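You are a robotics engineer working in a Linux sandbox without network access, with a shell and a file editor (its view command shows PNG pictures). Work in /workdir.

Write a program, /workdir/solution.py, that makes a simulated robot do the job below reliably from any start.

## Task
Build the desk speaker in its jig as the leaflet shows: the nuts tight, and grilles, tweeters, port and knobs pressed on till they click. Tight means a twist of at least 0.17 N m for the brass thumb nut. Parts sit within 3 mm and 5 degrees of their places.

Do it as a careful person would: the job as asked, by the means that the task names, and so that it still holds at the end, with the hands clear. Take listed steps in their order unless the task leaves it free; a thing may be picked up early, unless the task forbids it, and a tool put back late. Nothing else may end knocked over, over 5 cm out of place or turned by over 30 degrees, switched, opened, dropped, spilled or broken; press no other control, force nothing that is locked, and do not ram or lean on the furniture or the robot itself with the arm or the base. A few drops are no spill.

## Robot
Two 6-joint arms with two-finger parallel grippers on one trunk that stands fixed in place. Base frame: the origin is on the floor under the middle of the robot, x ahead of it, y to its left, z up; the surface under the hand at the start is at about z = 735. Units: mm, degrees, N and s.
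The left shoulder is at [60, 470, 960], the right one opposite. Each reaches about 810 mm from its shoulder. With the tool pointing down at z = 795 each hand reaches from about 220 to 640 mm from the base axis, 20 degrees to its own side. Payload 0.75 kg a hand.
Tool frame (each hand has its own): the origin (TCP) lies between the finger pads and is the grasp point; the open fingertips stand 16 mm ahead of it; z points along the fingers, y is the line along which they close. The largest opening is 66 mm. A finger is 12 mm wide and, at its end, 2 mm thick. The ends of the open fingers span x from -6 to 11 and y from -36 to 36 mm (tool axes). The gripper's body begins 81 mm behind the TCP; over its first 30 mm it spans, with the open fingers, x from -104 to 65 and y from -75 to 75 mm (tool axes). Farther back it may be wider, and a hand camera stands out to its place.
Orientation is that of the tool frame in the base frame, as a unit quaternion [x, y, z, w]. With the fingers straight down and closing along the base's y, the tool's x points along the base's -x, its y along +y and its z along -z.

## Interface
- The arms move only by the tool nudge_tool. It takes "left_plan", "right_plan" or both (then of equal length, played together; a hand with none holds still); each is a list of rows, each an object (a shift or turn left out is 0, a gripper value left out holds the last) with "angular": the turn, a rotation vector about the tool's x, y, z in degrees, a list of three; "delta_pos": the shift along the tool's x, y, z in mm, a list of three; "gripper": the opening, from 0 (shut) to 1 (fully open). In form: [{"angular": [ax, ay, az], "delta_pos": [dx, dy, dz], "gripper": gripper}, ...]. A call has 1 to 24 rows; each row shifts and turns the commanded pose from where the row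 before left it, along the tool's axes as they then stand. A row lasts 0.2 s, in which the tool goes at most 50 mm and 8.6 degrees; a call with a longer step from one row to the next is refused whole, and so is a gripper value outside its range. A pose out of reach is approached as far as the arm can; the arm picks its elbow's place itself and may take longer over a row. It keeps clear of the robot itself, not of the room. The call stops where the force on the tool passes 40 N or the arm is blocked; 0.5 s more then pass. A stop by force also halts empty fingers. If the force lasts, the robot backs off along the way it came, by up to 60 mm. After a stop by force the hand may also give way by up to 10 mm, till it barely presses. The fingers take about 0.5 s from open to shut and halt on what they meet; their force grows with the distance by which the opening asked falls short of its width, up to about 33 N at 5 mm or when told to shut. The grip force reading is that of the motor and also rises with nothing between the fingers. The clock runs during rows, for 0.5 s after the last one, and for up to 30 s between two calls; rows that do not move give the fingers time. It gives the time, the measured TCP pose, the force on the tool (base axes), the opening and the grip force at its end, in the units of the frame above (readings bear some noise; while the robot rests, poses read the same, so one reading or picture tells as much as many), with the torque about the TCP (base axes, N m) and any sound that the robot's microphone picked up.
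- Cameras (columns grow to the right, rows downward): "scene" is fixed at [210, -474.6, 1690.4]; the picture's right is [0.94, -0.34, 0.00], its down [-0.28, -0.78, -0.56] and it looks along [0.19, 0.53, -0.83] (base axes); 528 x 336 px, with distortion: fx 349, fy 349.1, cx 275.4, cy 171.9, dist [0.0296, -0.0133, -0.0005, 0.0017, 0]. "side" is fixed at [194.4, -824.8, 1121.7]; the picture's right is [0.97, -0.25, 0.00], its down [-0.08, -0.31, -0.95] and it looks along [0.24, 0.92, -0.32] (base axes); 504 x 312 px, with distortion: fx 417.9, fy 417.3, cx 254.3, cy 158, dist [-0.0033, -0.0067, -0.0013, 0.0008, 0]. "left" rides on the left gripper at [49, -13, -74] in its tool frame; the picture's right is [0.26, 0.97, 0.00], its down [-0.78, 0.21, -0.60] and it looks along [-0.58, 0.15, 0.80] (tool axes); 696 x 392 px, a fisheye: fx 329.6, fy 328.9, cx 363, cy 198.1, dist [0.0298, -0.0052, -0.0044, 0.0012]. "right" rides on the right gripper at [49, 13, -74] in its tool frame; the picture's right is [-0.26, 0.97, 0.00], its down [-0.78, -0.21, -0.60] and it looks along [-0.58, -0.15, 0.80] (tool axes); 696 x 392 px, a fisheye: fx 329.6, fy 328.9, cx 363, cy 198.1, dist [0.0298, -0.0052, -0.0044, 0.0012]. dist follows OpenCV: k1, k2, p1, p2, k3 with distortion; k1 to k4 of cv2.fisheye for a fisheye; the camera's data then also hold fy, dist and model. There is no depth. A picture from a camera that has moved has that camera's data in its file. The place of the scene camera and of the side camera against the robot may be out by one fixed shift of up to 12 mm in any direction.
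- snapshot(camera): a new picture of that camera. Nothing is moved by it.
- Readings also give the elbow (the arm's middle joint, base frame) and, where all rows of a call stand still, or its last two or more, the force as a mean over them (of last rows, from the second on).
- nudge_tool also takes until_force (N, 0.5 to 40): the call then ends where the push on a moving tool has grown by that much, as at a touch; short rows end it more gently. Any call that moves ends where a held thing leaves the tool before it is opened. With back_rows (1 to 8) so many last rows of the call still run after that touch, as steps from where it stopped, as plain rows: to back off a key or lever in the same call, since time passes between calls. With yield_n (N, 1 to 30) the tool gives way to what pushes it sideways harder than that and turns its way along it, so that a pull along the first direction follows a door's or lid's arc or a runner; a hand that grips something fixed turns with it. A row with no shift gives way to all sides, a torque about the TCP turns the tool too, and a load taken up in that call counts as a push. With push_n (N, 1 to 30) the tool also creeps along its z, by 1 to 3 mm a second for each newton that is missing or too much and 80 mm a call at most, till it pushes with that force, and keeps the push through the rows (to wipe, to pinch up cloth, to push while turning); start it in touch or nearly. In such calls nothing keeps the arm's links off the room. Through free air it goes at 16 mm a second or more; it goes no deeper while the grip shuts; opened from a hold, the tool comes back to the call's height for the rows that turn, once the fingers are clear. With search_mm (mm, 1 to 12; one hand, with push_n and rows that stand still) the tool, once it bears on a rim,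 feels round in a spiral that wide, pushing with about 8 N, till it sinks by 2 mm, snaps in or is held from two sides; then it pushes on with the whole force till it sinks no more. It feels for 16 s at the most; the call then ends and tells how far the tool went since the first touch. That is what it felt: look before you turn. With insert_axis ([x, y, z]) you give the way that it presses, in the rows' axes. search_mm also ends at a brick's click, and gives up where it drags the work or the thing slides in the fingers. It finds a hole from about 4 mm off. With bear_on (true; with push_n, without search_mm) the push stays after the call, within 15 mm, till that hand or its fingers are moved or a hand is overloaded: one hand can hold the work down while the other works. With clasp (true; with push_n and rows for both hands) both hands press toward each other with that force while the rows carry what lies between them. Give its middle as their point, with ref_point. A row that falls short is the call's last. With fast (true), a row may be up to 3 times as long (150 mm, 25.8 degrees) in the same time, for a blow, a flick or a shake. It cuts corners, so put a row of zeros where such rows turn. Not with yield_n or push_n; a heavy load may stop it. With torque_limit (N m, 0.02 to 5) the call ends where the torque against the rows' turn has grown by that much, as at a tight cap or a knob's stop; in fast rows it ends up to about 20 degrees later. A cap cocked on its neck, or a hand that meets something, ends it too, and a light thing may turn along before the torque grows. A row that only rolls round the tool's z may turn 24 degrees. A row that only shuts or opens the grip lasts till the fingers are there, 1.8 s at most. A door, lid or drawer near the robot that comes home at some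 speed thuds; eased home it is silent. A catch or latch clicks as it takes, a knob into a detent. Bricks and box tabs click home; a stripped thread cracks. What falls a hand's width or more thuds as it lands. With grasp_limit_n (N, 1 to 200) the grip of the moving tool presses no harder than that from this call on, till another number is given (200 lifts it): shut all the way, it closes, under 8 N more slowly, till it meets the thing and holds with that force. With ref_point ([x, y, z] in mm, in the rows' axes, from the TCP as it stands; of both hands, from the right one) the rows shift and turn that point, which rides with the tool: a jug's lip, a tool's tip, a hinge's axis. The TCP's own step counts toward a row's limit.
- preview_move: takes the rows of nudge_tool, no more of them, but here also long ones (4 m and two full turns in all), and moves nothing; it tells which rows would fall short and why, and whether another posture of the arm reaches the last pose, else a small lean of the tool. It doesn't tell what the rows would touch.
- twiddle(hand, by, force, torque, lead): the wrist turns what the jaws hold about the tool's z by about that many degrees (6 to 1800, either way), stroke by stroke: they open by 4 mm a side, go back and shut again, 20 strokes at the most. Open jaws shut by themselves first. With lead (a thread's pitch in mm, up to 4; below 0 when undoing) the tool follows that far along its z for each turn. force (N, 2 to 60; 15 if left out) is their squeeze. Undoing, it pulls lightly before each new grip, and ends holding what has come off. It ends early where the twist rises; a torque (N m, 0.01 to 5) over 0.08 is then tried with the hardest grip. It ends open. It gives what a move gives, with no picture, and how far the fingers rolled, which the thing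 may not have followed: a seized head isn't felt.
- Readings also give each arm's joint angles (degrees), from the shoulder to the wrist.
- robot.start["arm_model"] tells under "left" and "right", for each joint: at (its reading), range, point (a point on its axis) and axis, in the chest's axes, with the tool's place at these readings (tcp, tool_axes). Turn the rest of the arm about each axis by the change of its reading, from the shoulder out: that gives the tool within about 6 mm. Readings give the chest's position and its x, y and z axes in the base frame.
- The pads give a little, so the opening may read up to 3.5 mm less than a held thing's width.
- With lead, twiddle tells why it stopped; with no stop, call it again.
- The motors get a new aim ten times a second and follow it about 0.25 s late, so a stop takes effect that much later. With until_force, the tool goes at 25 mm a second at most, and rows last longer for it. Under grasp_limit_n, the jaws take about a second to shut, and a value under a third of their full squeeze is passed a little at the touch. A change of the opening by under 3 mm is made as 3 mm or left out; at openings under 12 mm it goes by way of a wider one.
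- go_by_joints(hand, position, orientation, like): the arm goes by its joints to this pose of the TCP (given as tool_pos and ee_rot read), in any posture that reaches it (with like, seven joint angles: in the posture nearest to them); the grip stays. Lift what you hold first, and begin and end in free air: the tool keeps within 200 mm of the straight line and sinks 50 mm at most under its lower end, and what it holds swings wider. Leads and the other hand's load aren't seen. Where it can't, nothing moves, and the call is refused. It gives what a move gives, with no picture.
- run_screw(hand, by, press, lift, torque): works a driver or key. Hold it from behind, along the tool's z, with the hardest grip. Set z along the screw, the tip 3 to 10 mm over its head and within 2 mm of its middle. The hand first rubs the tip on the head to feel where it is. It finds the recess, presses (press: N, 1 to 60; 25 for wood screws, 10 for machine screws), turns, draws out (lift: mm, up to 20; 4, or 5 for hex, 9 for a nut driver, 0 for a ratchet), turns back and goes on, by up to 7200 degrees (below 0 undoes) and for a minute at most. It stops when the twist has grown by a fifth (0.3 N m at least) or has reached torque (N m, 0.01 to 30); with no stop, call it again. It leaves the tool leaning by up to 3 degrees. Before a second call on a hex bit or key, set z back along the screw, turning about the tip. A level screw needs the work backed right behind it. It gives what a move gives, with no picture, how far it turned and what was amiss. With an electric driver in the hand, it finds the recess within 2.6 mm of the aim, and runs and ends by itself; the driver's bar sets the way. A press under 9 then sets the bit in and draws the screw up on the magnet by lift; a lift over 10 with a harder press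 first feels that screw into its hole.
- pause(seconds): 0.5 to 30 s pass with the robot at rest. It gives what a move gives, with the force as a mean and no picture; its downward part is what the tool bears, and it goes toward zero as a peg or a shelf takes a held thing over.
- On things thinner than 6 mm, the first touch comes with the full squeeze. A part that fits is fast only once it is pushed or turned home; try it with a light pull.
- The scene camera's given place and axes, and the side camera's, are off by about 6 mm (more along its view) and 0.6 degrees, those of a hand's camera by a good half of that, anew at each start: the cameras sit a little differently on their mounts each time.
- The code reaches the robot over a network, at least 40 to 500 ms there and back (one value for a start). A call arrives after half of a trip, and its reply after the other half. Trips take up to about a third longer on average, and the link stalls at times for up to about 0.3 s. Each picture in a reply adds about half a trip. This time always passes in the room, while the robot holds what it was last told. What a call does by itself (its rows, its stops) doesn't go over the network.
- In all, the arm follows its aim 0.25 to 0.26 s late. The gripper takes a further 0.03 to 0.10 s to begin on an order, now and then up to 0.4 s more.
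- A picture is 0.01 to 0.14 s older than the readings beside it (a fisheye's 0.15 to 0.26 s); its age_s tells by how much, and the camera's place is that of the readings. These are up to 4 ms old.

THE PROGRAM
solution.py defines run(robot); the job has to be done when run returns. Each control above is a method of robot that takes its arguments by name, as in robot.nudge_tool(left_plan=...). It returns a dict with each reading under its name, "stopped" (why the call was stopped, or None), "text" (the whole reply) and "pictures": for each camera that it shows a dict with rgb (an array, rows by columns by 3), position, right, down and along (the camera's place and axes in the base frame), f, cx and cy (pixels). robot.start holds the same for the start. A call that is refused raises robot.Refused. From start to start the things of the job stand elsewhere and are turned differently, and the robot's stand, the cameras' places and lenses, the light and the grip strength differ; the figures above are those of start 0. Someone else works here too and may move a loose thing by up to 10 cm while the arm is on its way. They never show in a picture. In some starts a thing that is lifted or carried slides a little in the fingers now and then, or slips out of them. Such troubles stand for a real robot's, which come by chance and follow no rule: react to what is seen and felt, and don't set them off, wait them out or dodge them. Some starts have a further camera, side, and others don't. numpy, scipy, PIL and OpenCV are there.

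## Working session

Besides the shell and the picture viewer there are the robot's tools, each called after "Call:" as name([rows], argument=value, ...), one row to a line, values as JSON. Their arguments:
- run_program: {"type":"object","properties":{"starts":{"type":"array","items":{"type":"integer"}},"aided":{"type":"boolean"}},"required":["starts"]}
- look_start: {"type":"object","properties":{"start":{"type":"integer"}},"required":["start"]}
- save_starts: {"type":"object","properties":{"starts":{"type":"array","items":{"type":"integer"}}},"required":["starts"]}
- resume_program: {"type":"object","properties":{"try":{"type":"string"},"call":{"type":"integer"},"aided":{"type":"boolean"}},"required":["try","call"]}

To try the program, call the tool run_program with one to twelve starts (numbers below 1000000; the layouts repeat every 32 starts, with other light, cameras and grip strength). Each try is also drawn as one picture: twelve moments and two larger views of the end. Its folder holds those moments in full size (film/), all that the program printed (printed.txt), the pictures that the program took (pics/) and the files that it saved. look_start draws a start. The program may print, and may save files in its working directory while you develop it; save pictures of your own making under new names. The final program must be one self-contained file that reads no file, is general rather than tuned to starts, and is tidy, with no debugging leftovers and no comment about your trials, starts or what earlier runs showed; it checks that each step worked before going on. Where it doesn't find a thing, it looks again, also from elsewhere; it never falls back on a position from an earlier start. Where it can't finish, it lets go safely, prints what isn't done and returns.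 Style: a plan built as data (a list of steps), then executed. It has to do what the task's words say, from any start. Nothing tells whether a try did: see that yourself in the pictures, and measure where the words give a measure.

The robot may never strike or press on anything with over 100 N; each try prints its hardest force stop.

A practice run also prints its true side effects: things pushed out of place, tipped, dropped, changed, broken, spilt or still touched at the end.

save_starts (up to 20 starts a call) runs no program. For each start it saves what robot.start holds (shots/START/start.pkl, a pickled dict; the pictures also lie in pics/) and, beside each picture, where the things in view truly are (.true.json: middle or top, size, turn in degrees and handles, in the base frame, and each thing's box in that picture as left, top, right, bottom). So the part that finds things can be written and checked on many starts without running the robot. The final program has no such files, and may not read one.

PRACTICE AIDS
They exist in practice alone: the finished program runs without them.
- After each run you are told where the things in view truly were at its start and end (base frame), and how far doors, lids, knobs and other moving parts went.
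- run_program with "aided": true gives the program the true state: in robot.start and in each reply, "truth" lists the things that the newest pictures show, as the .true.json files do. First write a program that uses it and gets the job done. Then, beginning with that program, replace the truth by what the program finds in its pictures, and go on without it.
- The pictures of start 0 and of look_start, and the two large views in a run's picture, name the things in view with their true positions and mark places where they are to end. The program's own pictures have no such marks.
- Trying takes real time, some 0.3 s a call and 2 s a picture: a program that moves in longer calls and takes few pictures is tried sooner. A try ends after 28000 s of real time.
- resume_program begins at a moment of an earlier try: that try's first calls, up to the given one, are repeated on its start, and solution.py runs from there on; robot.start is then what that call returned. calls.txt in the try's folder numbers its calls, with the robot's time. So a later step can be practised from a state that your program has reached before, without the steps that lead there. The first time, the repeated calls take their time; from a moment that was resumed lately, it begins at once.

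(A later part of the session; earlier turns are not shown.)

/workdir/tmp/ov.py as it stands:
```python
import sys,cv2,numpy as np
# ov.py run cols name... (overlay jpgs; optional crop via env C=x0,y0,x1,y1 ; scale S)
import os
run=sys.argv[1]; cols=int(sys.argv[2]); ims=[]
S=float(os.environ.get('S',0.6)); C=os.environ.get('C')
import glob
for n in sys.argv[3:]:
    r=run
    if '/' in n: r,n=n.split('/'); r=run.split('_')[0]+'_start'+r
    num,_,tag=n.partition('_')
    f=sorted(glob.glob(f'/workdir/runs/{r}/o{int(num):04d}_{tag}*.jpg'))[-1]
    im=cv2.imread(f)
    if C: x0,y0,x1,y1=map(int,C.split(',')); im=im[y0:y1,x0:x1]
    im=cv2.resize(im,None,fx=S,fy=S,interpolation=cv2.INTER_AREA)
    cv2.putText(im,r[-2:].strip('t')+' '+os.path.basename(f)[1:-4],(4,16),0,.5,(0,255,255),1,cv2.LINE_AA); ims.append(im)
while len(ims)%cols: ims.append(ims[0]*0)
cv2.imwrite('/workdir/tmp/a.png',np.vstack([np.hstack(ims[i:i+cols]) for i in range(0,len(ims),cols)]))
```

```bash
cd /workdir; S=0.5 python tmp/ov.py 014_start17 2 46_seated 56_host 67_host 144_host 172_host 183_host; sed -n '/^3[0-9] /,/^4[7] /p' runs/014_start17/trace.txt | cut -c1-160
```

```text
31 88s held baffle 0.68 155 [0.03 0.01 0.12 0.58 -1.75 0.17] 0.68 [0.03 0.01 0.13 0.58 -1.77 0.17]
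31 88s host 0.97 31 [-0.78 0.04 -0.04 0.01 0.22 -0.07]
31 88s line up [-0.55 1.53 1.06 2.18 -0.55 0.28]
33 90s held baffle 0.84 192 [-0.04 0.00 -0.15 0.09 -0.09 -0.05] 0.85 [-0.04 0.00 -0.16 0.10 -0.09 -0.05]
33 90s host 0.00 0 [-0.03 0.34 -0.29 0.07 0.65 0.15]
33 90s line up [0.43 -1.17 0.10 0.08 -0.11 -0.24]
34 92s feed 21.40 [2.01 -1.20 24.4 -0.47 -0.52 0.03]
35 94s lean [-0.32 1.79 23.0 0.26 0.23 0.30]
36 96s scrub 0 0.83 0.61 20.29 [0.07 0.02 0.07]
37 98s feed 15.79 [0.78 0.11 16.1 -0.15 0.06 0.21]
38 99s feed 11.65 [0.84 -0.41 12.8 -0.27 -0.27 0.07]
39 101s feed 8.00 [1.15 -0.44 7.84 -0.24 -0.30 0.03]
40 103s feed 3.34 [1.37 -0.55 4.51 -0.44 -0.21 0.20]
41 104s feed 0.01 [0.66 -0.49 2.07 -0.26 -0.25 -0.13]
42 106s feed -2.00 [1.90 -1.07 1.94 -0.41 -0.41 0.11]
46 112s seated baffle 0.94 463 0.85 [0.68 -0.40 1.16 0.22 0.36 0.06]
46 112s LEG nut 10.28 screw_on right 28 75 [639.3 -308.4 735.0] 75.00 [581.3 -87.1 813.0] 75.28
49 121s sight nut 0.92 91 0.85 [-0.90 2.07 0.43 0.08 0.08 -0.00]
51 124s sight nut 0.90 88 0.85 [-0.07 -0.66 1.17 0.02 -0.15 -0.00]
52 126s down [0.10 -0.19 0.25]
53 127s shut 22.40 29.90 [-0.42 -1.30 0.05]
56 131s held nut 1.00 57 [0.43 -0.14 0.06 0.62 0.89 -0.31] 1.00 [0.49 -0.12 -0.07 0.89 1.04 -0.45]
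56 131s host 0.79 161 [1.03 -1.20 1.79 -0.13 -0.01 0.12]
56 131s line up [0.50 -1.77 -13.6 0.79 0.24 0.04]
58 134s held nut 0.98 56 [0.10 0.03 -0.25 0.15 0.18 -0.08] 0.98 [0.11 0.03 -0.27 0.21 0.20 -0.13]
58 134s host 0.71 139 [1.09 -1.03 1.47 -0.17 0.01 0.12]
58 134s line up [-0.62 -0.01 -0.57 0.47 0.26 -0.05]
59 136s feed 10.38 [-0.17 0.13 7.72 -0.21 0.35 0.14]
60 137s feed 3.22 [0.49 -0.02 6.04 0.14 -0.12 0.03]
61 139s lean [-0.72 -0.26 5.94 -0.73 -0.21 0.39]
62 141s scrub 0 -0.08 1.59 6.07 [-0.39 -0.38 0.15]
63 143s first stroke 75 [-1.10 0.42 5.97 -0.10 0.40 -75.4] -0.09
64 145s pulled 1.39
67 150s host 0.65 176 [-0.80 -1.29 1.51 0.01 -0.01 -0.01]
67 150s seated nut 0.89 87 0.78 [-0.21 0.77 0.50 0.15 0.23 -0.00]
68 153s stroke 6.52 -0.05 [-0.68 0.09 5.64 0.11 -0.03 -75.1] 24.30
70 158s stroke 6.34 0.01 [-0.85 0.49 6.21 -0.26 -0.19 -74.8] 22.80
72 164s stroke 6.16 -0.06 [-0.55 0.29 5.88 -0.17 -0.32 -75.2] 24.30
74 170s stroke 5.99 -0.06 [-1.15 0.56 6.51 -0.25 -0.24 -74.8] 22.80
76 175s stroke 5.81 0.01 [-0.63 0.42 5.03 -0.02 -0.11 -75.2] 24.30
78 181s stroke 5.63 0.01 [-0.99 0.36 5.77 -0.27 -0.28 -75.0] 22.80
80 183s host 0.66 178 [-0.39 -1.01 1.52 0.04 0.03 -0.06]
80 183s seated nut 0.84 82 0.74 [-0.18 0.55 0.22 -0.19 0.18 0.00]
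81 187s stroke 5.61 -0.02 [0.11 0.11 5.63 0.07 -0.36 -74.9] 24.30
83 192s stroke 5.43 -0.03 [-0.96 -0.03 4.48 -0.56 -0.10 -74.8] 22.80
85 198s stroke 5.25 -0.01 [-0.60 -0.01 4.53 -0.18 -0.19 -74.8] 24.30
87 204s stroke 5.08 -0.04 [-0.73 0.45 4.68 -0.42 -0.24 -74.9] 22.80
89 209s stroke 4.90 -0.06 [-0.82 0.21 4.03 -0.15 0.08 -74.9] 24.30
91 214s stroke 4.72 -0.03 [-1.48 0.28 3.99 -0.23 -0.23 -74.9] 22.80
93 217s host 0.69 188 [-1.00 -1.01 1.14 0.28 0.06 -0.11]
93 217s seated nut 0.81 79 0.70 [0.16 0.36 0.32 -0.14 0.17 0.00]
94 221s stroke 4.77 -0.02 [-0.98 0.14 3.11 -0.16 -0.10 -74.9] 24.30
96 226s stroke 4.59 -0.02 [-0.51 0.22 4.82 -0.02 -0.27 -74.8] 22.80
98 232s stroke 4.41 0.02 [-0.18 0.30 4.30 -0.04 -0.42 -74.9] 24.30
100 237s stroke 4.24 -0.02 [-0.69 0.50 3.02 -0.24 -0.18 -74.7] 22.80
102 243s stroke 4.06 -0.00 [-1.34 0.17 4.00 -0.07 -0.15 -75.0] 24.30
104 248s stroke 3.88 0.00 [-0.74 0.12 3.29 -0.43 -0.02 -75.0] 22.80
106 251s host 0.72 197 [-1.05 -0.99 1.20 0.22 -0.01 -0.12]
106 251s seated nut 0.83 81 0.72 [0.37 0.20 0.02 -0.51 0.05 0.00]
107 255s stroke 3.72 -0.02 [-1.11 0.19 3.08 -0.24 -0.17 -75.0] 24.30
109 260s stroke 3.54 0.02 [-1.04 0.19 3.62 -0.15 -0.33 -74.5] 23.20
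111 266s stroke 3.36 -0.02 [-0.43 0.10 2.40 -0.01 -0.23 -75.1] 24.30
113 271s stroke 3.18 -0.01 [-1.57 0.24 2.96 -0.22 -0.37 -75.1] 22.80
115 277s stroke 3.01 -0.01 [-0.77 0.34 2.65 -0.01 -0.11 -74.8] 24.30
117 283s stroke 2.83 -0.00 [-1.90 0.25 2.37 -0.33 -0.25 -74.8] 22.80
119 285s host 0.70 191 [-1.29 -1.15 1.49 0.18 0.04 -0.18]
119 285s seated nut 0.78 76 0.66 [0.52 0.46 -0.13 -0.36 -0.01 -0.00]
120 289s stroke 2.56 -0.00 [-0.00 0.10 2.69 -0.36 -0.16 -74.9] 24.30
122 294s stroke 2.38 -0.03 [-1.31 0.40 2.62 -0.29 -0.10 -74.7] 22.80
124 300s stroke 2.21 -0.04 [-1.35 0.47 1.57 0.09 -0.31 -74.7] 23.90
126 306s stroke 2.03 0.07 [0.69 0.29 2.61 -0.01 -0.35 -74.9] 23.20
129 311s tighten 10.00 -0.03 [0.60 -0.69 -0.92 -0.28 0.20 -9.82] 23.60
130 312s tighten 20.00 -0.01 [0.76 -0.38 -1.05 0.09 -0.12 -20.0] 23.60
131 313s tighten 30.00 -0.03 [0.63 -0.21 -1.10 -0.20 0.06 -29.7] 23.60
132 314s tighten 40.00 -0.06 [0.19 0.10 -0.97 0.04 0.01 -39.9] 23.60
133 316s tighten 50.00 -0.01 [-0.64 -0.03 -0.79 -0.10 0.12 -49.8] 23.60
134 318s stroke 1.85 -0.02 [-0.62 0.13 0.93 -0.18 -0.05 -74.8] 24.30
137 322s tighten 10.00 -0.05 [1.02 -0.25 -0.72 0.01 -0.12 -10.3] 23.60
138 324s tighten 20.00 -0.02 [0.75 -0.23 -0.63 -0.09 -0.04 -20.1] 23.60
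139 325s tighten 30.00 -0.07 [0.18 -0.14 -0.71 0.19 -0.19 -30.1] 23.60
140 326s tighten 40.00 -0.01 [0.01 0.00 -0.59 0.07 0.01 -40.1] 23.60
141 327s tighten 50.00 -0.05 [-0.54 -0.06 -0.67 -0.19 0.06 -50.2] 23.20
142 329s stroke 1.67 -0.01 [-0.23 0.16 0.90 -0.12 -0.28 -75.1] 22.80
144 332s host 0.71 195 [-1.05 -1.12 1.33 0.16 0.05 -0.17]
144 332s seated nut 0.78 76 0.65 [0.31 -0.11 0.29 -0.50 0.11 0.00]
146 335s tighten 10.00 -0.05 [0.74 -0.35 -0.40 0.17 -0.16 -10.1] 23.60
147 336s tighten 20.00 -0.00 [0.66 -0.26 -0.42 -0.08 0.05 -19.8] 23.60
148 337s tighten 30.00 -0.04 [0.52 -0.17 -0.62 0.25 -0.31 -30.0] 23.60
149 338s tighten 40.00 -0.03 [0.16 -0.11 -0.24 0.07 -0.14 -40.0] 23.60
150 340s tighten 50.00 -0.02 [-0.69 -0.06 -0.24 0.04 -0.06 -49.9] 23.60
151 342s stroke 1.70 -0.01 [-0.23 0.10 1.13 -0.29 -0.13 -74.7] 23.90
154 347s tighten 10.00 -0.05 [1.06 0.42 -0.32 0.19 0.03 -9.92] 22.40
155 348s tighten 20.00 0.03 [0.30 0.04 -0.27 -0.14 -0.09 -19.6] 22.40
156 349s tighten 30.00 0.13 [0.50 0.10 -0.18 -0.10 -0.44 -29.3] 22.40
157 350s tighten 34.00 0.17 [0.10 0.10 -0.35 -0.25 -0.52 -32.7] 22.40
158 351s tighten 38.00 0.22 [0.11 0.11 -0.31 -0.30 -0.70 -36.6] 22.40
159 352s tighten 42.00 0.27 [0.04 0.27 -0.16 -0.37 -0.86 -40.2] 22.40
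160 354s LEG nut 8.73 screw_on left 20 120 [534.1 212.6 735.0] -60.00 [580.1 152.9 813.0] 30.28
164 364s sight nut 0.93 68 0.77 [1.46 -2.42 -1.52 -0.15 0.18 0.00]
166 367s sight nut 0.88 63 0.64 [-0.17 0.04 0.83 -0.21 -0.03 0.00]
167 369s down [0.44 -0.60 0.54]
168 370s shut 23.90 29.50 [0.73 -0.27 1.05]
172 378s held nut 0.78 49 [-0.40 0.27 -0.57 -0.39 0.03 0.11] 0.78 [-0.27 0.17 -0.88 -0.64 0.52 0.20]
172 378s host 0.77 73 [1.38 -4.01 1.41 0.08 0.50 -0.13]
172 378s line up [1.74 -4.76 -14.5 -0.34 0.17 0.01]
174 380s held nut 0.75 47 [0.20 -0.04 -0.27 -0.04 0.28 0.02] 0.75 [0.25 -0.05 -0.36 -0.12 0.39 0.06]
174 380s host 0.82 73 [1.26 -4.29 1.67 0.17 0.64 0.02]
174 380s line up [0.51 0.44 0.99 0.30 0.12 0.20]
175 382s feed 8.81 [0.04 2.30 6.81 0.26 0.28 0.03]
176 384s feed 2.31 [0.19 1.74 5.88 0.38 -0.07 0.22]
177 385s lean [0.26 1.66 5.84 -0.33 0.37 0.09]
178 388s scrub 0 1.35 -0.48 5.76 [-0.26 0.43 0.35]
179 390s first stroke 120 [0.09 3.24 4.86 -0.52 1.11 -120.3] -0.03
180 392s pulled 2.30
183 397s host 0.61 71 [-0.58 -3.01 2.35 -0.38 0.09 -0.28]
183 397s seated nut 0.59 58 0.38 [-0.01 0.99 1.25 0.36 0.67 -0.00]
184 401s stroke 5.84 0.01 [-0.58 0.59 4.23 -1.49 0.62 -119.9] 22.80
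186 408s stroke 5.56 0.02 [-0.66 -0.11 4.04 -1.41 0.57 -120.0] 23.90
188 415s SAID nudge_tool stopped in row 12 (left hand): the held thing left the tool; the commanded pose is now the measured one stopped in row 12 (left hand): 
188 415s stroke 5.28 -0.02 [-0.22 -0.59 4.42 -1.34 0.28 -120.1] 22.40
190 418s host 0.61 66 [1.06 -2.46 1.33 0.08 0.63 0.16]
190 418s seated nut 0.59 58 0.38 [-0.28 1.10 0.25 0.22 -0.35 0.00]
191 422s stroke 5.17 -0.00 [2.51 -1.98 18.3 -0.68 -0.95 -119.8] 22.40
193 428s stroke 4.89 0.01 [3.25 -1.52 17.6 -0.60 -1.12 -120.0] 22.40
195 435s stroke 4.60 -0.02 [3.66 -1.45 18.2 -0.53 -0.94 -119.9] 22.40
197 438s host 0.61 66 [1.19 -2.67 1.01 -0.00 0.55 0.13]
197 438s seated nut 0.62 60 0.40 [-0.94 0.52 1.80 0.71 -0.04 0.00]
198 441s stroke 5.58 -0.03 [3.44 -1.93 19.0 -0.67 -1.14 -119.8] 22.40
200 448s stroke 5.30 -0.02 [2.65 -3.12 17.8 -0.62 -1.05 -119.9] 22.40
202 455s stroke 5.02 -0.00 [3.93 -1.85 18.6 -0.33 -1.00 -120.1] 22.40
204 458s host 0.62 70 [0.83 -2.32 1.68 0.05 0.62 0.17]
204 458s seated nut 0.59 58 0.39 [-0.86 0.74 1.17 -0.01 -0.18 -0.00]
205 462s stroke 5.55 0.00 [3.79 -1.94 18.3 -0.67 -1.02 -120.0] 22.40
207 468s stroke 5.27 -0.00 [3.24 -1.75 18.0 -0.63 -0.87 -120.0] 22.40
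209 475s stroke 4.98 0.00 [3.26 -1.45 17.8 -0.53 -0.93 -119.9] 22.40
211 478s host 0.63 70 [0.83 -2.68 1.63 0.11 0.66 0.18]
211 478s seated nut 0.62 60 0.40 [-0.05 1.35 0.23 0.29 -0.57 -0.00]
212 482s stroke 4.87 -0.01 [3.37 -1.19 17.8 -0.41 -0.74 -119.9] 22.40
214 488s stroke 4.58 0.00 [3.08 -0.95 17.7 -0.44 -0.96 -120.0] 22.40
216 494s stroke 4.30 0.00 [3.36 -1.80 18.0 -0.40 -0.84 -119.8] 22.40
218 498s host 0.63 68 [0.79 -2.43 1.56 0.12 0.56 0.15]
218 498s seated nut 0.60 59 0.39 [-0.60 0.98 1.59 0.24 0.14 -0.00]
219 501s stroke 5.12 0.04 [3.56 -2.00 18.1 -0.64 -1.01 -119.9] 22.40
221 508s stroke 4.84 -0.03 [3.73 -1.46 17.0 -0.72 -1.17 -120.2] 22.40
223 515s stroke 4.56 0.02 [4.01 -1.42 17.0 -0.74 -1.09 -119.9] 22.40
225 518s host 0.63 69 [0.78 -2.30 1.53 0.03 0.56 0.15]
225 518s seated nut 0.60 59 0.39 [-0.43 1.00 1.19 0.13 -0.33 -0.00]
226 522s stroke 5.11 -0.02 [2.65 -1.89 18.0 -0.53 -1.06 -120.1] 22.40
228 528s stroke 4.83 0.01 [2.73 -2.63 17.0 -0.65 -1.11 -120.1] 22.40
230 535s stroke 4.54 -0.01 [3.36 -1.64 17.8 -0.49 -0.97 -120.1] 22.40
232 538s host 0.63 69 [1.03 -2.45 1.48 0.01 0.57 0.13]
232 538s seated nut 0.66 65 0.43 [-0.61 0.77 1.49 -0.16 -0.58 0.00]
233 542s stroke 5.30 -0.01 [3.25 -1.70 18.0 -0.60 -1.07 -119.7] 22.40
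236 548s tighten 10.00 -0.02 [3.70 -2.90 15.0 -1.04 -1.65 -9.95] 0.00
237 549s tighten 20.00 -0.02 [3.88 -3.44 14.9 -0.96 -1.57 -19.7] 0.00
238 550s tighten 30.00 0.02 [4.38 -2.19 15.1 -0.86 -1.43 -29.9] 0.00
239 551s tighten 40.00 -0.04 [3.96 -2.50 15.0 -0.93 -1.43 -39.8] 0.00
240 552s tighten 50.00 -0.01 [3.71 -1.51 7.72 -0.44 -0.98 -49.9] 0.00
241 556s stroke 5.02 0.02 [3.31 -1.24 18.5 -0.49 -1.20 -120.1] 22.00
244 562s tighten 10.00 0.02 [4.09 -2.63 14.3 -0.99 -1.42 -10.2] 0.00
245 563s tighten 20.00 -0.01 [4.03 -2.10 15.3 -1.04 -1.78 -20.1] 0.00
246 564s tighten 30.00 -0.04 [4.98 -2.23 14.8 -0.70 -1.49 -29.9] 0.00
247 566s tighten 40.00 -0.04 [4.84 -2.74 14.4 -0.77 -1.40 -40.0] 0.00
248 567s tighten 50.00 -0.03 [4.23 -1.97 8.66 -0.63 -0.99 -50.0] 0.00
249 569s stroke 4.74 0.01 [3.31 -1.43 17.4 -0.05 -1.07 -120.2] 22.00
251 572s host 0.60 67 [0.95 -2.68 1.48 0.06 0.57 0.11]
251 572s seated nut 0.63 62 0.41 [-0.25 1.13 0.72 0.45 -0.11 0.00]
253 575s tighten 10.00 -0.01 [4.57 -2.22 15.0 -0.91 -1.52 -9.74] 0.00
254 576s tighten 20.00 -0.04 [3.96 -2.96 14.4 -0.84 -1.28 -19.8] 0.00
255 578s tighten 30.00 -0.02 [3.90 -2.30 14.7 -0.79 -1.54 -29.8] 0.00
256 579s tighten 40.00 -0.05 [4.64 -2.46 14.2 -0.86 -1.29 -39.8] 0.00
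257 580s tighten 50.00 -0.03 [4.43 -2.40 14.7 -0.88 -1.45 -49.8] 0.00
258 583s stroke 4.96 -0.03 [3.34 -1.83 18.2 -0.64 -1.14 -120.1] 22.00
261 588s tighten 10.00 -0.02 [4.64 -3.04 15.3 -0.98 -1.50 -9.72] 0.00
262 590s tighten 20.00 -0.02 [4.13 -2.49 14.3 -0.86 -1.40 -20.0] 0.00
263 591s tighten 30.00 -0.02 [4.07 -2.81 13.9 -0.84 -1.55 -30.0] 0.00
264 592s tighten 40.00 -0.03 [4.84 -1.56 14.8 -0.78 -1.74 -39.8] 0.00
265 593s tighten 50.00 -0.01 [4.24 -1.60 8.74 -0.61 -0.90 -50.0] 0.00
266 596s stroke 4.67 -0.06 [3.48 -1.78 17.7 -0.64 -0.91 -119.7] 22.00
269 602s tighten 10.00 -0.04 [4.29 -1.85 14.6 -0.92 -1.61 -9.78] 0.00
270 603s tighten 20.00 -0.00 [4.55 -2.55 13.8 -0.77 -1.37 -20.0] 0.00
271 604s tighten 30.00 -0.03 [3.57 -1.37 15.2 -0.79 -1.41 -29.9] 0.00
272 605s tighten 40.00 -0.05 [4.00 -1.60 14.8 -0.77 -1.51 -39.8] 0.00
273 607s tighten 50.00 -0.05 [2.46 -1.67 7.83 -0.46 -0.72 -49.9] 0.00
274 610s stroke 4.39 0.03 [4.14 -1.74 17.1 -0.39 -1.06 -120.2] 22.00
276 613s host 0.61 67 [1.33 -2.54 1.18 -0.07 0.48 -0.03]
276 613s seated nut 0.59 58 0.38 [-0.57 0.74 1.49 -0.02 -0.30 0.00]
278 616s tighten 10.00 -0.03 [4.57 -2.50 15.3 -0.86 -1.60 -9.59] 0.00
279 617s tighten 20.00 0.00 [4.39 -2.05 15.7 -0.76 -1.40 -19.8] 0.00
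280 618s tighten 30.00 -0.01 [4.98 -2.32 15.4 -0.71 -1.79 -29.8] 0.00
281 620s tighten 40.00 0.01 [4.41 -3.59 15.4 -0.78 -1.55 -40.1] 0.00
282 621s tighten 50.00 -0.06 [2.72 -2.09 7.17 -0.40 -0.58 -49.9] 0.00
283 624s stroke 5.15 -0.00 [3.64 -1.40 18.1 -0.46 -0.85 -120.0] 22.00
286 630s tighten 10.00 0.00 [3.77 -2.10 14.2 -0.79 -1.59 -9.86] 0.00
287 631s tighten 20.00 -0.02 [4.40 -2.95 14.8 -0.76 -1.51 -20.0] 0.00
288 632s tighten 30.00 0.03 [4.97 -1.68 14.5 -0.79 -1.46 -29.8] 0.00
289 634s tighten 40.00 -0.01 [4.78 -1.18 14.5 -0.79 -1.54 -39.8] 0.00
290 635s tighten 50.00 -0.02 [3.21 -0.88 7.94 -0.46 -0.56 -50.1] 0.00
291 638s stroke 4.87 -0.02 [3.70 -0.84 17.9 -0.02 -1.11 -119.9] 22.00
294 644s tighten 10.00 0.04 [4.14 -1.83 14.0 -0.94 -1.49 -9.80] 0.00
295 645s tighten 20.00 -0.01 [4.44 -1.59 13.8 -0.89 -1.37 -19.9] 0.00
296 646s tighten 30.00 -0.04 [4.04 -2.75 15.2 -0.85 -1.53 -29.9] 0.00
297 647s tighten 40.00 -0.06 [4.02 -2.85 14.7 -0.79 -1.30 -40.1] 0.00
298 648s tighten 50.00 -0.02 [3.02 -2.49 7.96 -0.38 -0.97 -50.0] 0.00
299 652s stroke 4.59 0.00 [2.93 -1.81 18.1 -0.71 -1.04 -120.1] 22.00
301 656s host 0.62 68 [1.05 -2.57 1.44 0.02 0.61 0.14]
301 656s seated nut 0.65 64 0.42 [-0.73 0.63 1.39 -0.73 -0.43 -0.00]
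303 658s tighten 10.00 -0.02 [3.96 -2.74 15.3 -0.97 -1.59 -9.94] 0.00
304 660s tighten 20.00 -0.01 [3.90 -2.33 15.3 -0.93 -1.47 -19.8] 0.00
305 661s tighten 30.00 -0.01 [4.38 -1.47 15.1 -0.88 -1.37 -29.7] 0.00
306 662s tighten 40.00 -0.02 [4.49 -1.83 15.3 -0.89 -1.62 -40.1] 0.00
307 663s tighten 50.00 -0.00 [3.04 -1.63 8.44 -0.53 -0.73 -49.8] 0.00
308 666s stroke 5.28 -0.03 [2.80 -1.95 18.7 -0.69 -0.98 -119.9] 22.00
311 672s tighten 10.00 -0.03 [4.14 -2.82 15.8 -0.73 -1.49 -9.85] 0.00
312 673s tighten 20.00 -0.03 [4.67 -2.27 15.3 -0.61 -1.29 -20.1] 0.00
313 674s tighten 30.00 -0.02 [4.48 -2.07 15.4 -0.63 -1.73 -29.7] 0.00
314 676s tighten 40.00 -0.03 [4.69 -2.14 14.7 -0.67 -1.46 -39.9] 0.00
315 677s tighten 50.00 -0.04 [2.56 -2.98 7.56 -0.46 -0.92 -49.8] 0.00
316 681s stroke 4.99 0.02 [3.76 -1.70 18.9 -0.55 -1.08 -120.1] 22.00
319 686s tighten 10.00 0.04 [3.87 -2.41 15.1 -0.82 -1.56 -9.99] 0.00
320 687s tighten 20.00 0.02 [4.30 -2.36 14.6 -0.75 -1.33 -19.8] 0.00
321 689s tighten 30.00 -0.00 [4.86 -2.31 14.8 -0.72 -1.73 -29.7] 0.00
322 690s tighten 40.00 -0.03 [4.97 -2.27 14.5 -0.74 -1.48 -40.1] 0.00
323 691s tighten 50.00 -0.04 [2.93 -1.92 7.90 -0.43 -0.66 -49.8] 0.00
324 694s stroke 4.71 0.02 [2.79 -2.91 17.4 -0.55 -1.10 -120.1] 22.00
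326 698s host 0.64 71 [0.88 -2.17 1.54 0.14 0.66 0.19]
326 698s seated nut 0.60 59 0.39 [-0.73 0.85 0.95 0.22 -0.32 -0.00]
328 701s tighten 10.00 -0.02 [4.87 -2.80 15.2 -0.90 -1.52 -9.88] 0.00
329 702s tighten 20.00 -0.04 [3.96 -2.63 14.9 -0.78 -1.35 -19.8] 0.00
330 703s tighten 30.00 0.00 [4.36 -1.73 15.1 -0.84 -1.70 -29.7] 0.00
331 704s tighten 40.00 -0.01 [4.53 -1.76 15.0 -0.91 -1.39 -39.9] 0.00
332 706s tighten 50.00 -0.01 [4.30 -1.37 8.95 -0.48 -0.86 -49.7] 0.00
333 709s stroke 5.09 -0.01 [2.63 -2.22 17.4 -0.65 -1.11 -119.9] 22.00
336 715s tighten 10.00 -0.02 [3.86 -1.93 14.9 -0.69 -1.38 -9.69] 0.00
337 716s tighten 20.00 -0.05 [4.10 -2.74 15.4 -0.66 -1.55 -20.1] 0.00
338 717s tighten 30.00 -0.03 [4.68 -2.10 15.4 -0.66 -1.37 -29.7] 0.00
339 718s tighten 40.00 -0.02 [4.22 -1.96 15.0 -0.59 -1.70 -39.8] 0.00
340 720s tighten 50.00 -0.02 [3.07 -0.99 7.42 -0.49 -0.81 -49.7] 0.00
341 723s stroke 4.81 0.00 [3.17 -2.22 17.4 -0.53 -1.20 -120.2] 22.00
344 729s tighten 10.00 -0.00 [5.64 -1.78 15.1 -0.85 -1.43 -10.0] 0.00
345 730s tighten 20.00 -0.01 [4.62 -3.09 15.2 -0.83 -1.61 -19.9] 0.00
346 731s tighten 30.00 0.02 [5.56 -1.88 14.9 -0.85 -1.77 -29.8] 0.00
347 733s tighten 40.00 -0.01 [5.27 -2.07 14.8 -0.84 -1.38 -39.8] 0.00
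348 734s tighten 50.00 -0.03 [3.60 -1.87 8.19 -0.68 -0.94 -50.0] 0.00
349 736s stroke 4.52 -0.04 [3.27 -2.02 18.4 -0.55 -1.20 -120.2] 22.00
351 740s host 0.62 68 [0.63 -2.02 1.62 0.08 0.58 0.20]
351 740s seated nut 0.64 63 0.41 [-0.13 1.21 0.44 0.27 -0.18 -0.00]
353 743s tighten 10.00 -0.02 [4.80 -1.48 15.1 -0.90 -1.38 -9.68] 0.00
354 744s tighten 20.00 -0.02 [5.31 -2.09 15.4 -0.85 -1.52 -19.9] 0.00
355 745s tighten 30.00 -0.01 [5.74 -1.69 15.1 -0.75 -1.37 -29.7] 0.00
356 746s tighten 40.00 -0.01 [4.32 -2.04 15.6 -0.85 -1.65 -39.8] 0.00
357 748s tighten 50.00 -0.05 [3.45 -1.69 8.15 -0.62 -0.83 -50.0] 0.00
358 751s stroke 4.55 0.04 [2.68 -3.22 17.9 -0.55 -1.07 -120.2] 22.00
361 756s tighten 10.00 -0.04 [4.53 -1.29 14.6 -1.10 -1.57 -9.79] 0.00
362 758s tighten 20.00 -0.02 [4.71 -2.21 14.8 -0.84 -1.54 -20.1] 0.00
363 759s tighten 30.00 -0.04 [4.37 -2.11 15.3 -0.92 -1.42 -29.7] 0.00
364 760s tighten 40.00 -0.03 [4.25 -2.36 15.5 -0.73 -1.78 -40.1] 0.00
365 761s tighten 50.00 -0.05 [2.55 -1.97 8.05 -0.48 -0.81 -49.9] 0.00
366 765s stroke 4.26 0.01 [3.20 -1.69 16.9 -0.46 -1.14 -120.0] 22.00
369 770s tighten 10.00 0.02 [4.21 -3.11 14.9 -0.96 -1.30 -9.92] 0.00
370 771s tighten 20.00 -0.01 [5.22 -2.70 14.9 -0.99 -1.73 -19.9] 0.00
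371 773s tighten 30.00 0.01 [4.93 -2.10 15.0 -1.00 -1.43 -29.8] 0.00
372 774s tighten 40.00 -0.00 [5.17 -1.89 14.7 -0.53 -1.79 -39.8] 0.00
373 775s tighten 50.00 -0.03 [3.42 -1.95 8.34 -0.53 -0.75 -49.8] 0.00
374 779s stroke 3.98 0.02 [3.05 -2.94 17.4 -0.46 -1.21 -119.9] 22.00
376 782s host 0.61 66 [0.68 -3.10 1.31 -0.08 0.43 -0.04]
376 782s seated nut 0.62 61 0.40 [-0.58 0.78 1.47 0.08 -0.14 -0.00]
378 785s tighten 10.00 -0.00 [3.77 -1.56 15.2 -0.85 -1.30 -9.92] 0.00
379 786s tighten 20.00 -0.06 [3.68 -2.28 15.1 -0.82 -1.53 -20.0] 0.00
380 787s tighten 30.00 -0.01 [4.25 -2.06 14.7 -0.81 -1.47 -29.9] 0.00
381 789s tighten 40.00 -0.00 [4.14 -2.70 14.7 -0.77 -1.74 -40.1] 0.00
382 790s tighten 50.00 -0.03 [3.27 -1.57 8.59 -0.52 -0.80 -49.8] 0.00
383 793s stroke 4.72 0.07 [3.35 -2.09 17.9 -0.58 -1.08 -120.0] 22.00
386 799s tighten 10.00 -0.02 [5.17 -2.34 14.0 -0.86 -1.54 -10.1] 0.00
387 800s tighten 20.00 -0.01 [3.85 -2.30 13.8 -0.85 -1.36 -20.1] 0.00
388 801s tighten 30.00 -0.00 [4.46 -2.47 14.6 -0.83 -1.77 -29.8] 0.00
389 802s tighten 40.00 -0.02 [3.85 -2.90 14.7 -0.84 -1.42 -40.1] 0.00
390 804s tighten 50.00 0.02 [3.25 -2.09 7.87 -0.77 -1.06 -50.0] 0.00
391 807s stroke 4.44 -0.01 [3.91 -1.84 17.1 -0.29 -0.98 -120.2] 22.00
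392 809s TROUBLE nut it does not get tight
392 809s LEG nut 6.90 screw_on left 20 120 [584.4 150.9 831.8] -29.86 [580.1 152.9 813.0] 30.28
395 815s sight nut 0.84 83 0.75 [-5.15 1.02 -12.8 0.13 0.42 0.00]
397 818s sight nut 0.83 81 0.72 [7.14 -2.99 -9.45 0.18 0.34 0.00]
398 820s down [0.98 -0.37 0.37]
399 821s shut 0.00 23.90 [-0.72 0.50 -0.43]
400 823s LOST nut the fingers missed it
403 827s places [([0.77], [583.0, 151.0])]
403 827s look for nut [572.1 154.3 827.0] True [583.1 150.9 816.3]
403 827s LEG nut 6.90 screw_on left 20 120 [583.1 150.9 816.3] -30.00 [580.1 152.9 813.0] 30.28
405 831s sight nut 0.85 84 0.75 [-1.24 0.16 1.79 -0.12 0.06 0.00]
407 834s sight nut 0.80 78 0.69 [-1.23 0.14 1.78 -0.16 -0.13 -0.00]
408 836s down [-0.61 -0.82 0.08]
409 837s shut 22.40 29.90 [-0.79 0.05 0.65]
413 844s held nut 0.62 37 [0.33 0.12 -0.47 -0.16 -1.74 0.05] 0.63 [0.18 0.27 0.35 -0.37 -4.58 0.06]
413 844s host 0.42 39 [5.77 -0.15 7.46 0.51 -0.30 -1.49]
413 844s line up [12.2 4.21 -1.43 -0.76 -0.02 -1.00]
415 846s held nut 0.60 36 [0.17 0.12 0.17 0.05 -0.13 -0.02] 0.60 [0.12 0.14 0.28 0.07 -0.33 -0.04]
415 846s host 0.81 64 [2.21 -2.37 7.92 1.00 -0.41 -0.69]
415 846s line up [2.28 0.91 7.73 0.04 -0.98 1.14]
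417 848s held nut 0.63 38 [0.05 0.01 -0.02 0.05 -0.17 -0.02] 0.63 [0.02 0.00 0.06 -0.09 -0.30 0.03]
417 848s host 0.84 64 [1.54 -3.40 9.94 1.32 -0.28 -0.49]
417 848s line up [1.61 -0.06 8.97 0.34 -0.33 0.61]
```

View /workdir/tmp/a.png

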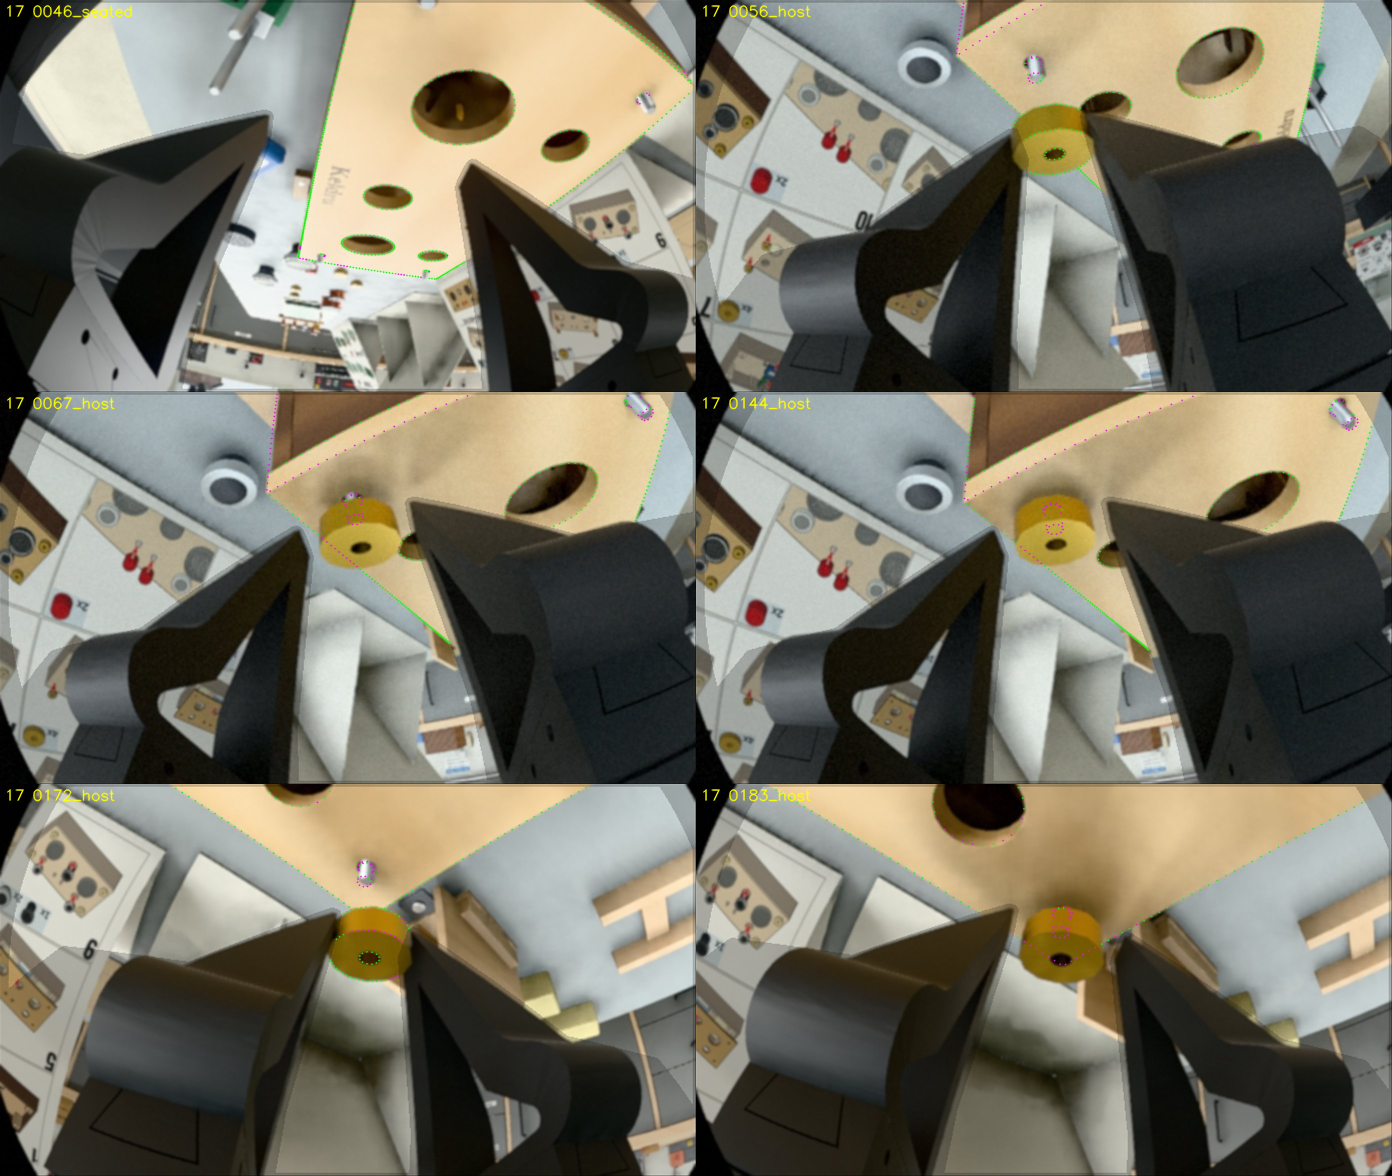

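```bash
cd /workdir; cat tmp/q5.py; python tmp/q5.py 2>&1 | tail -30; cat > tmp/q7.py <<'E'
import pickle,sys,numpy as np
np.set_printoptions(suppress=True,precision=1,linewidth=200)
r,a,b=sys.argv[1],int(sys.argv[2]),int(sys.argv[3])
L=pickle.load(open(f'/workdir/runs/{r}/log.pkl','rb')); n=0
for e in L:
    if 'name' not in e: continue
    n+=1
    if a<=n<=b and 'reply' in e and e['name']!='snapshot':
        R=e['reply']; kw=e['kw']
        for s in('left','right'):
            if s+'_plan' in kw or kw.get('hand')==s:
                rows=kw.get(s+'_plan',[])
                print(n,e['name'],s,len(rows),'grip',[round(x['gripper']*66,1) for x in rows if 'gripper' in x],'pos',np.array(R[s+'_tool_pos']),'F',np.array(R[s+'_force']),'w',R[s+'_width'],R[s+'_grip_force'],(R['stopped'] or '')[:200], [l for l in R['text'].split('\n') if 'heard' in l])
E
python tmp/q7.py 014_start17 183 192; python tmp/q7.py 014_start21 96 104
```

```text
exec(open('/workdir/tmp/dev.py').read())
import os
for d in sorted(glob.glob('/workdir/runs/*')):
    if not os.path.exists(d+'/log.pkl'): continue
    L=pickle.load(open(d+'/log.pkl','rb')); calls=[c for c in L if isinstance(c,dict) and 'reply' in c and c['name']!='snapshot']
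    n=sum(1 for c in calls if 'grasp_limit_n' in c['kw'])
    for i,c in enumerate(calls):
        t=c['reply']['text']
        if 'left the tool' in t or 'thud' in t:
            s='left' if 'left_plan' in c['kw'] else 'right'; r=c['reply']; p=calls[i-1]['reply']
            g=max([j for j in range(i) if 'grasp_limit_n' in calls[j]['kw']] or [0]); k=sum(1 for c in calls[:i] if 'grasp_limit_n' in c['kw'])
            print(d[14:],'grasp',k,'of',n,'calls since',i-g,'t since %.1f'%(r['time']-calls[g]['reply']['time']),'w',p[s+'_width'],r[s+'_width'],'from',calls[g]['reply'][s+'_tool_pos'],'at',r[s+'_tool_pos'],'thud' in t,'left the tool' in t, t[t.find('stopped in'):][:18])
008_start16 grasp 7 of 7 calls since 1 t since 2.2 w 31.2 0.0 from [358.7, 260.0, 775.3] at [358.9, 260.7, 803.0] False True stopped in row 4 (
008_start2 grasp 1 of 8 calls since 2 t since 4.0 w 4.8 0.0 from [381.8, 29.6, 820.6] at [381.8, 31.7, 902.5] False True stopped in row 5 (
008_start5 grasp 2 of 10 calls since 3 t since 6.4 w 36.8 0.0 from [346.1, 118.2, 759.4] at [460.2, 52.1, 839.8] False True stopped in row 12 
013_start3 grasp 4 of 5 calls since 53 t since 117.1 w 4.9 66.1 from [551.0, 305.4, 804.3] at [226.6, 424.9, 904.5] True False d
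013_start5 grasp 10 of 10 calls since 2 t since 3.5 w 31.4 0.0 from [402.1, 360.4, 769.7] at [405.2, 359.9, 850.7] False True stopped in row 5 (
014_start17 grasp 3 of 5 calls since 17 t since 44.5 w 35.7 22.4 from [535.4, 212.9, 756.1] at [580.1, 153.6, 843.2] False True stopped in row 12 
014_start21 grasp 2 of 3 calls since 13 t since 27.6 w 35.1 22.3 from [373.4, -114.5, 752.5] at [530.0, 57.9, 842.5] False True stopped in row 6 (
184 nudge_tool left 12 grip [22.3] pos [579.8 154.7 843. ] F [-14.2   6.4   0.1] w 22.8 4.4  []
185 nudge_tool left 12 grip [35.5] pos [577.2 155.1 838.4] F [-12.7   9.6   0.3] w 35.7 0.0  []
186 nudge_tool left 12 grip [22.3] pos [579.7 154.  842.8] F [-14.    5.8   0. ] w 23.9 8.5  []
187 nudge_tool left 12 grip [35.5] pos [577.3 154.6 838.4] F [-8.3  6.5 -0.3] w 35.7 0.0  []
188 nudge_tool left 12 grip [22.3] pos [580.1 153.6 843.2] F [ 4.2 -1.4  0.9] w 22.4 29.2 stopped in row 12 (left hand): the held thing left the tool; the commanded pose is now the measured one []
189 nudge_tool left 12 grip [35.5] pos [580.6 152.7 852.3] F [-12.8   9.8   0.3] w 35.3 0.1  []
191 nudge_tool left 12 grip [22.3] pos [582.4 152.5 857.1] F [-15.3   5.2  -0.6] w 22.4 0.0  []
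192 nudge_tool left 12 grip [35.5] pos [580.6 151.7 852.1] F [-3.2  3.   0.3] w 35.3 0.1  []
96 nudge_tool left 6 grip [] pos [531.2  58.1 842.4] F [ 7.  -4.8 -9.8] w 22.3 33.0  []
97 nudge_tool left 4 grip [] pos [532.   58.3 841.5] F [-10.5   6.9   2.8] w 22.3 33.3  []
98 nudge_tool left 11 grip [35.5] pos [528.9  59.  839.1] F [-6.7  9.3  0.9] w 35.1 0.1  []
100 nudge_tool left 11 grip [22.3] pos [530.   57.9 842.5] F [ 3.7 -2.4 -0.8] w 22.3 31.2 stopped in row 6 (left hand): the held thing left the tool; the commanded pose is now the measured one []
101 nudge_tool left 12 grip [35.5] pos [532.3  56.6 853.1] F [-4.1  6.2  0.2] w 35.3 0.1  []
102 nudge_tool left 11 grip [22.3] pos [535.3  55.4 858.6] F [-11.2   6.9   0.5] w 22.3 0.1  []
103 nudge_tool left 11 grip [35.5] pos [531.9  56.4 853. ] F [-5.2  4.9  1.2] w 35.3 0.0  []
104 nudge_tool left 11 grip [22.3] pos [535.3  55.7 858. ] F [-10.    6.4  -0.4] w 22.3 0.0  []
```

```bash
cd /workdir; sed -n '/^8[6-9] /,/^118 /p' runs/014_start5/trace.txt | head -50| cut -c1-160;  python tmp/q7.py 014_start5 92 112; S=0.5 python tmp/ov.py 014_start5 2 86_seated 96_host 102_host 121_host
```

```text
86 187s host 0.82 887 [-0.08 1.35 1.21 -0.13 -0.17 0.14]
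86 187s seated amplifier 0.84 383 0.61 [0.31 0.48 -0.04 0.19 -0.16 0.02]
86 187s LEG divider 4.13 slide_in left 28 0 [596.1 288.8 740.0] -89.55 [530.6 -11.3 743.1] 0.46
88 193s sight divider 0.94 206 0.77 [-0.16 0.06 -0.18 0.20 -0.21 -0.13]
90 198s down [0.24 0.27 0.27]
91 199s shut 4.80 32.60 [0.34 0.32 0.60]
96 208s held divider 0.30 0 [-0.00 0.00 0.00 0.00 0.00 0.00] 0.34 [-0.31 0.05 -2.65 0.07 -8.60 -0.12]
96 208s host 0.83 774 [-0.42 -1.68 0.57 -0.20 0.19 -0.09]
96 208s line up [-17.7 -19.9 -6.05 -0.93 0.66 -2.13]
98 211s held divider 0.30 0 [0.00 -0.00 -0.00 0.00 0.00 0.00] 0.31 [-1.49 0.27 6.71 -0.29 -5.47 0.35]
98 211s host 0.82 751 [-0.46 -1.44 0.35 -0.17 0.20 -0.02]
98 211s line up [-17.9 -16.0 -4.10 -0.40 0.67 -2.04]
100 214s held divider 0.30 0 [0.00 0.00 -0.00 0.00 0.00 0.00] 0.30 [-0.89 -0.49 2.60 -0.15 -3.56 -0.17]
100 214s host 0.81 731 [-0.59 -1.55 0.27 -0.18 0.22 -0.05]
100 214s line up [-17.0 -16.9 -0.10 -0.55 0.44 -1.84]
102 216s held divider 0.30 39 [0.54 -0.34 0.70 -0.19 0.21 0.03] 0.36 [-0.60 -0.31 2.73 -0.18 -3.40 0.01]
102 216s host 0.83 750 [-0.56 -1.40 0.43 -0.21 0.22 -0.04]
102 216s line up [-16.6 -16.2 -0.22 -0.70 0.26 -1.99]
104 222s feed 62.84 [16.3 20.0 63.4 0.69 -0.23 2.42]
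105 224s feed 58.89 [17.3 21.1 59.6 0.77 -0.30 2.45]
106 227s feed 55.07 [19.3 22.1 56.0 0.53 -0.09 2.68]
107 230s feed 51.46 [19.1 22.1 51.4 0.60 -0.20 2.67]
108 233s feed 50.00 [18.6 22.3 50.6 0.65 -0.30 2.66]
108 233s corner in [18.6 -0.55 50.2 0.65 -0.30 2.66]
109 236s dipped [7.81 11.1 52.4 0.13 -0.14 1.96]
110 238s feed 47.92 [4.30 4.25 52.7 -0.25 -0.35 0.88]
110 238s catches [0, 1]
115 247s feed 4.00 [3.40 -1.24 11.0 0.07 -0.79 -0.33]
116 248s press 9 [0.46 2.77 -0.77 -1.55 1.18 1.91] [2.9, 1.9, 15.6]
117 250s squared [3.06 1.01 9.80 -1.73 0.45 1.67]
122 256s held divider 0.63 69 [-1.79 0.36 -0.42 0.78 -2.31 -0.95] 0.94 [0.64 0.27 5.89 0.26 -9.90 0.17]
122 256s host 0.82 701 [-0.57 -1.73 0.22 -0.13 0.22 0.05]
122 256s line up [-12.1 -3.38 -2.28 -0.39 10.2 0.49]
124 259s held divider 0.95 110 [-0.23 0.13 0.93 0.10 -0.03 0.17] 0.97 [-0.48 0.29 1.74 0.17 0.26 0.12]
124 259s host 0.80 667 [-0.48 -1.56 0.60 -0.18 0.23 -0.02]
124 259s line up [-0.08 -0.13 -1.15 -0.08 0.40 0.64]
125 261s feed 63.65 [0.06 -1.03 68.1 -0.33 -0.49 -0.34]
126 262s lean [-7.66 -2.26 58.6 -0.25 1.74 -0.19]
127 264s feed 54.11 [3.08 0.21 59.8 -0.35 -0.40 0.13]
128 265s lean [3.40 1.80 58.4 -1.01 0.59 0.65]
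128 265s catches [1, 1]
133 275s feed 4.00 [1.20 0.30 5.14 -0.07 -0.40 -0.05]
134 276s feed 0.64 [1.31 0.17 3.91 -0.03 -0.35 -0.06]
135 278s press 9 [0.34 2.46 -0.52 -1.42 1.08 1.74] [2.8, 1.1, 15.1]
136 279s squared [0.64 2.03 2.88 -1.69 0.92 1.78]
141 286s held divider 0.62 75 [0.97 -0.09 0.44 -0.15 -1.09 -0.68] 0.93 [0.19 -0.09 -0.78 0.32 -10.0 0.09]
141 286s host 0.83 700 [-1.72 -1.68 -1.24 -0.01 0.45 0.03]
141 286s line up [-13.6 -2.33 -10.8 -0.01 10.9 0.33]
143 289s held divider 0.95 110 [-0.45 0.16 0.85 0.07 0.18 0.11] 0.95 [-0.64 0.30 1.58 0.14 0.41 0.06]
143 289s host 0.81 669 [-0.89 -1.33 0.56 -0.20 0.17 -0.12]
92 nudge_tool left 4 grip [] pos [594.6 318.3 821.5] F [ 2.8 -0.8 -4.5] w 4.8 32.8  []
93 nudge_tool left 6 grip [] pos [595.2 318.7 889.8] F [ 2.1  0.4 -5.7] w 4.8 33.0  []
94 nudge_tool left 16 grip [] pos [504.7  -1.  900.6] F [-7.1 16.4  0.4] w 5.0 33.1  []
95 nudge_tool left 7 grip [] pos [503.9  -3.  886.6] F [-0.8  4.9  4.9] w 5.9 32.7  []
97 nudge_tool left 7 grip [] pos [504.1  -5.9 884.2] F [-7.3 16.4  2.6] w 6.4 32.6  []
99 nudge_tool left 7 grip [] pos [503.4  -5.3 880.2] F [2.5 0.3 4.8] w 6.4 33.6  []
101 nudge_tool left 7 grip [] pos [503.1  -5.7 881.5] F [-7.7 16.4  2. ] w 6.6 32.6  []
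103 nudge_tool left 7 grip [] pos [502.6  -4.6 881.3] F [  9.9 -10.4  -0.9] w 6.3 32.9  []
104 nudge_tool left 10 grip [] pos [503.6  -2.9 877.4] F [-4.9 13.1  3.9] w 6.2 32.9  []
105 nudge_tool left 11 grip [] pos [504.5  -2.  873.5] F [-1.7  6.   4.4] w 6.3 33.4  []
106 nudge_tool left 11 grip [] pos [506.8  -1.  870. ] F [-6.9 15.3  2.3] w 6.3 33.0  []
107 nudge_tool left 12 grip [] pos [506.4  -1.1 865.4] F [-7.8 16.4  4.5] w 6.4 32.4  []
108 nudge_tool left 12 grip [] pos [505.8  -1.  864.5] F [0.  4.5 4.9] w 6.4 33.0  []
109 nudge_tool left 11 grip [] pos [502.1  10.1 862. ] F [-9.2 15.2  4. ] w 5.5 32.9  []
110 nudge_tool left 5 grip [] pos [506.2  15.2 862. ] F [ 4.6 -7.9  0.6] w 5.0 33.1  []
111 nudge_tool left 8 grip [] pos [507.8  18.1 881.9] F [ 1.6 -1.  -5.2] w 4.8 33.3  []
112 nudge_tool left 3 grip [] pos [507.5  18.7 902.6] F [ 1.3 -3.1 -4.7] w 4.8 33.1  []Traceback (most recent call last):
  File "/workdir/tmp/ov.py", line 11, in <module>
    f=sorted(glob.glob(f'/workdir/runs/{r}/o{int(num):04d}_{tag}*.jpg'))[-1]
      ~~~~~~~~~~~~~~~~~~~~~~~~~~~~~~~~~~~~~~~~~~~~~~~~~~~~~~~~~~~~~~~~~~^^^^
IndexError: list index out of range
```

```bash
cd /workdir; S=0.5 python tmp/ov.py 014_start5 2 86_seated 96_host 102_host 122_host; python - <<'E'
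import pickle,numpy as np
L=pickle.load(open('/workdir/runs/014_start5/log.pkl','rb')); n=0
for e in L:
    if 'name' not in e: continue
    n+=1
    if 92<=n<=98 and e['name']!='snapshot': print(n,e['reply']['left_joint angles'],e['reply']['left_elbow'],e['reply']['right_tool_pos'],e['reply']['right_elbow'])
E
```

```text
92 [7.2, 47.6, 0.0, 65.0, 27.1, 66.5, -95.2] [320.0, 436.9, 1118.0] [327.6, -437.2, 1000.8] [38.1, -474.1, 1265.0]
93 [7.2, 42.6, 0.0, 60.8, 25.5, 74.6, -90.3] [305.1, 438.9, 1141.1] [327.6, -437.2, 1000.8] [38.1, -474.1, 1265.0]
94 [56.3, 53.7, 0.0, 42.8, -36.4, 66.2, 66.8] [214.0, 240.0, 1090.0] [327.6, -437.2, 1000.8] [38.1, -474.1, 1265.0]
95 [56.5, 54.8, 0.0, 43.5, -37.2, 65.0, 68.4] [213.9, 237.0, 1084.1] [327.6, -437.2, 1000.8] [38.1, -474.1, 1265.0]
97 [56.6, 55.4, 0.0, 42.7, -37.0, 64.7, 68.6] [215.1, 236.0, 1081.1] [327.6, -437.2, 1000.8] [38.1, -474.1, 1265.0]
```

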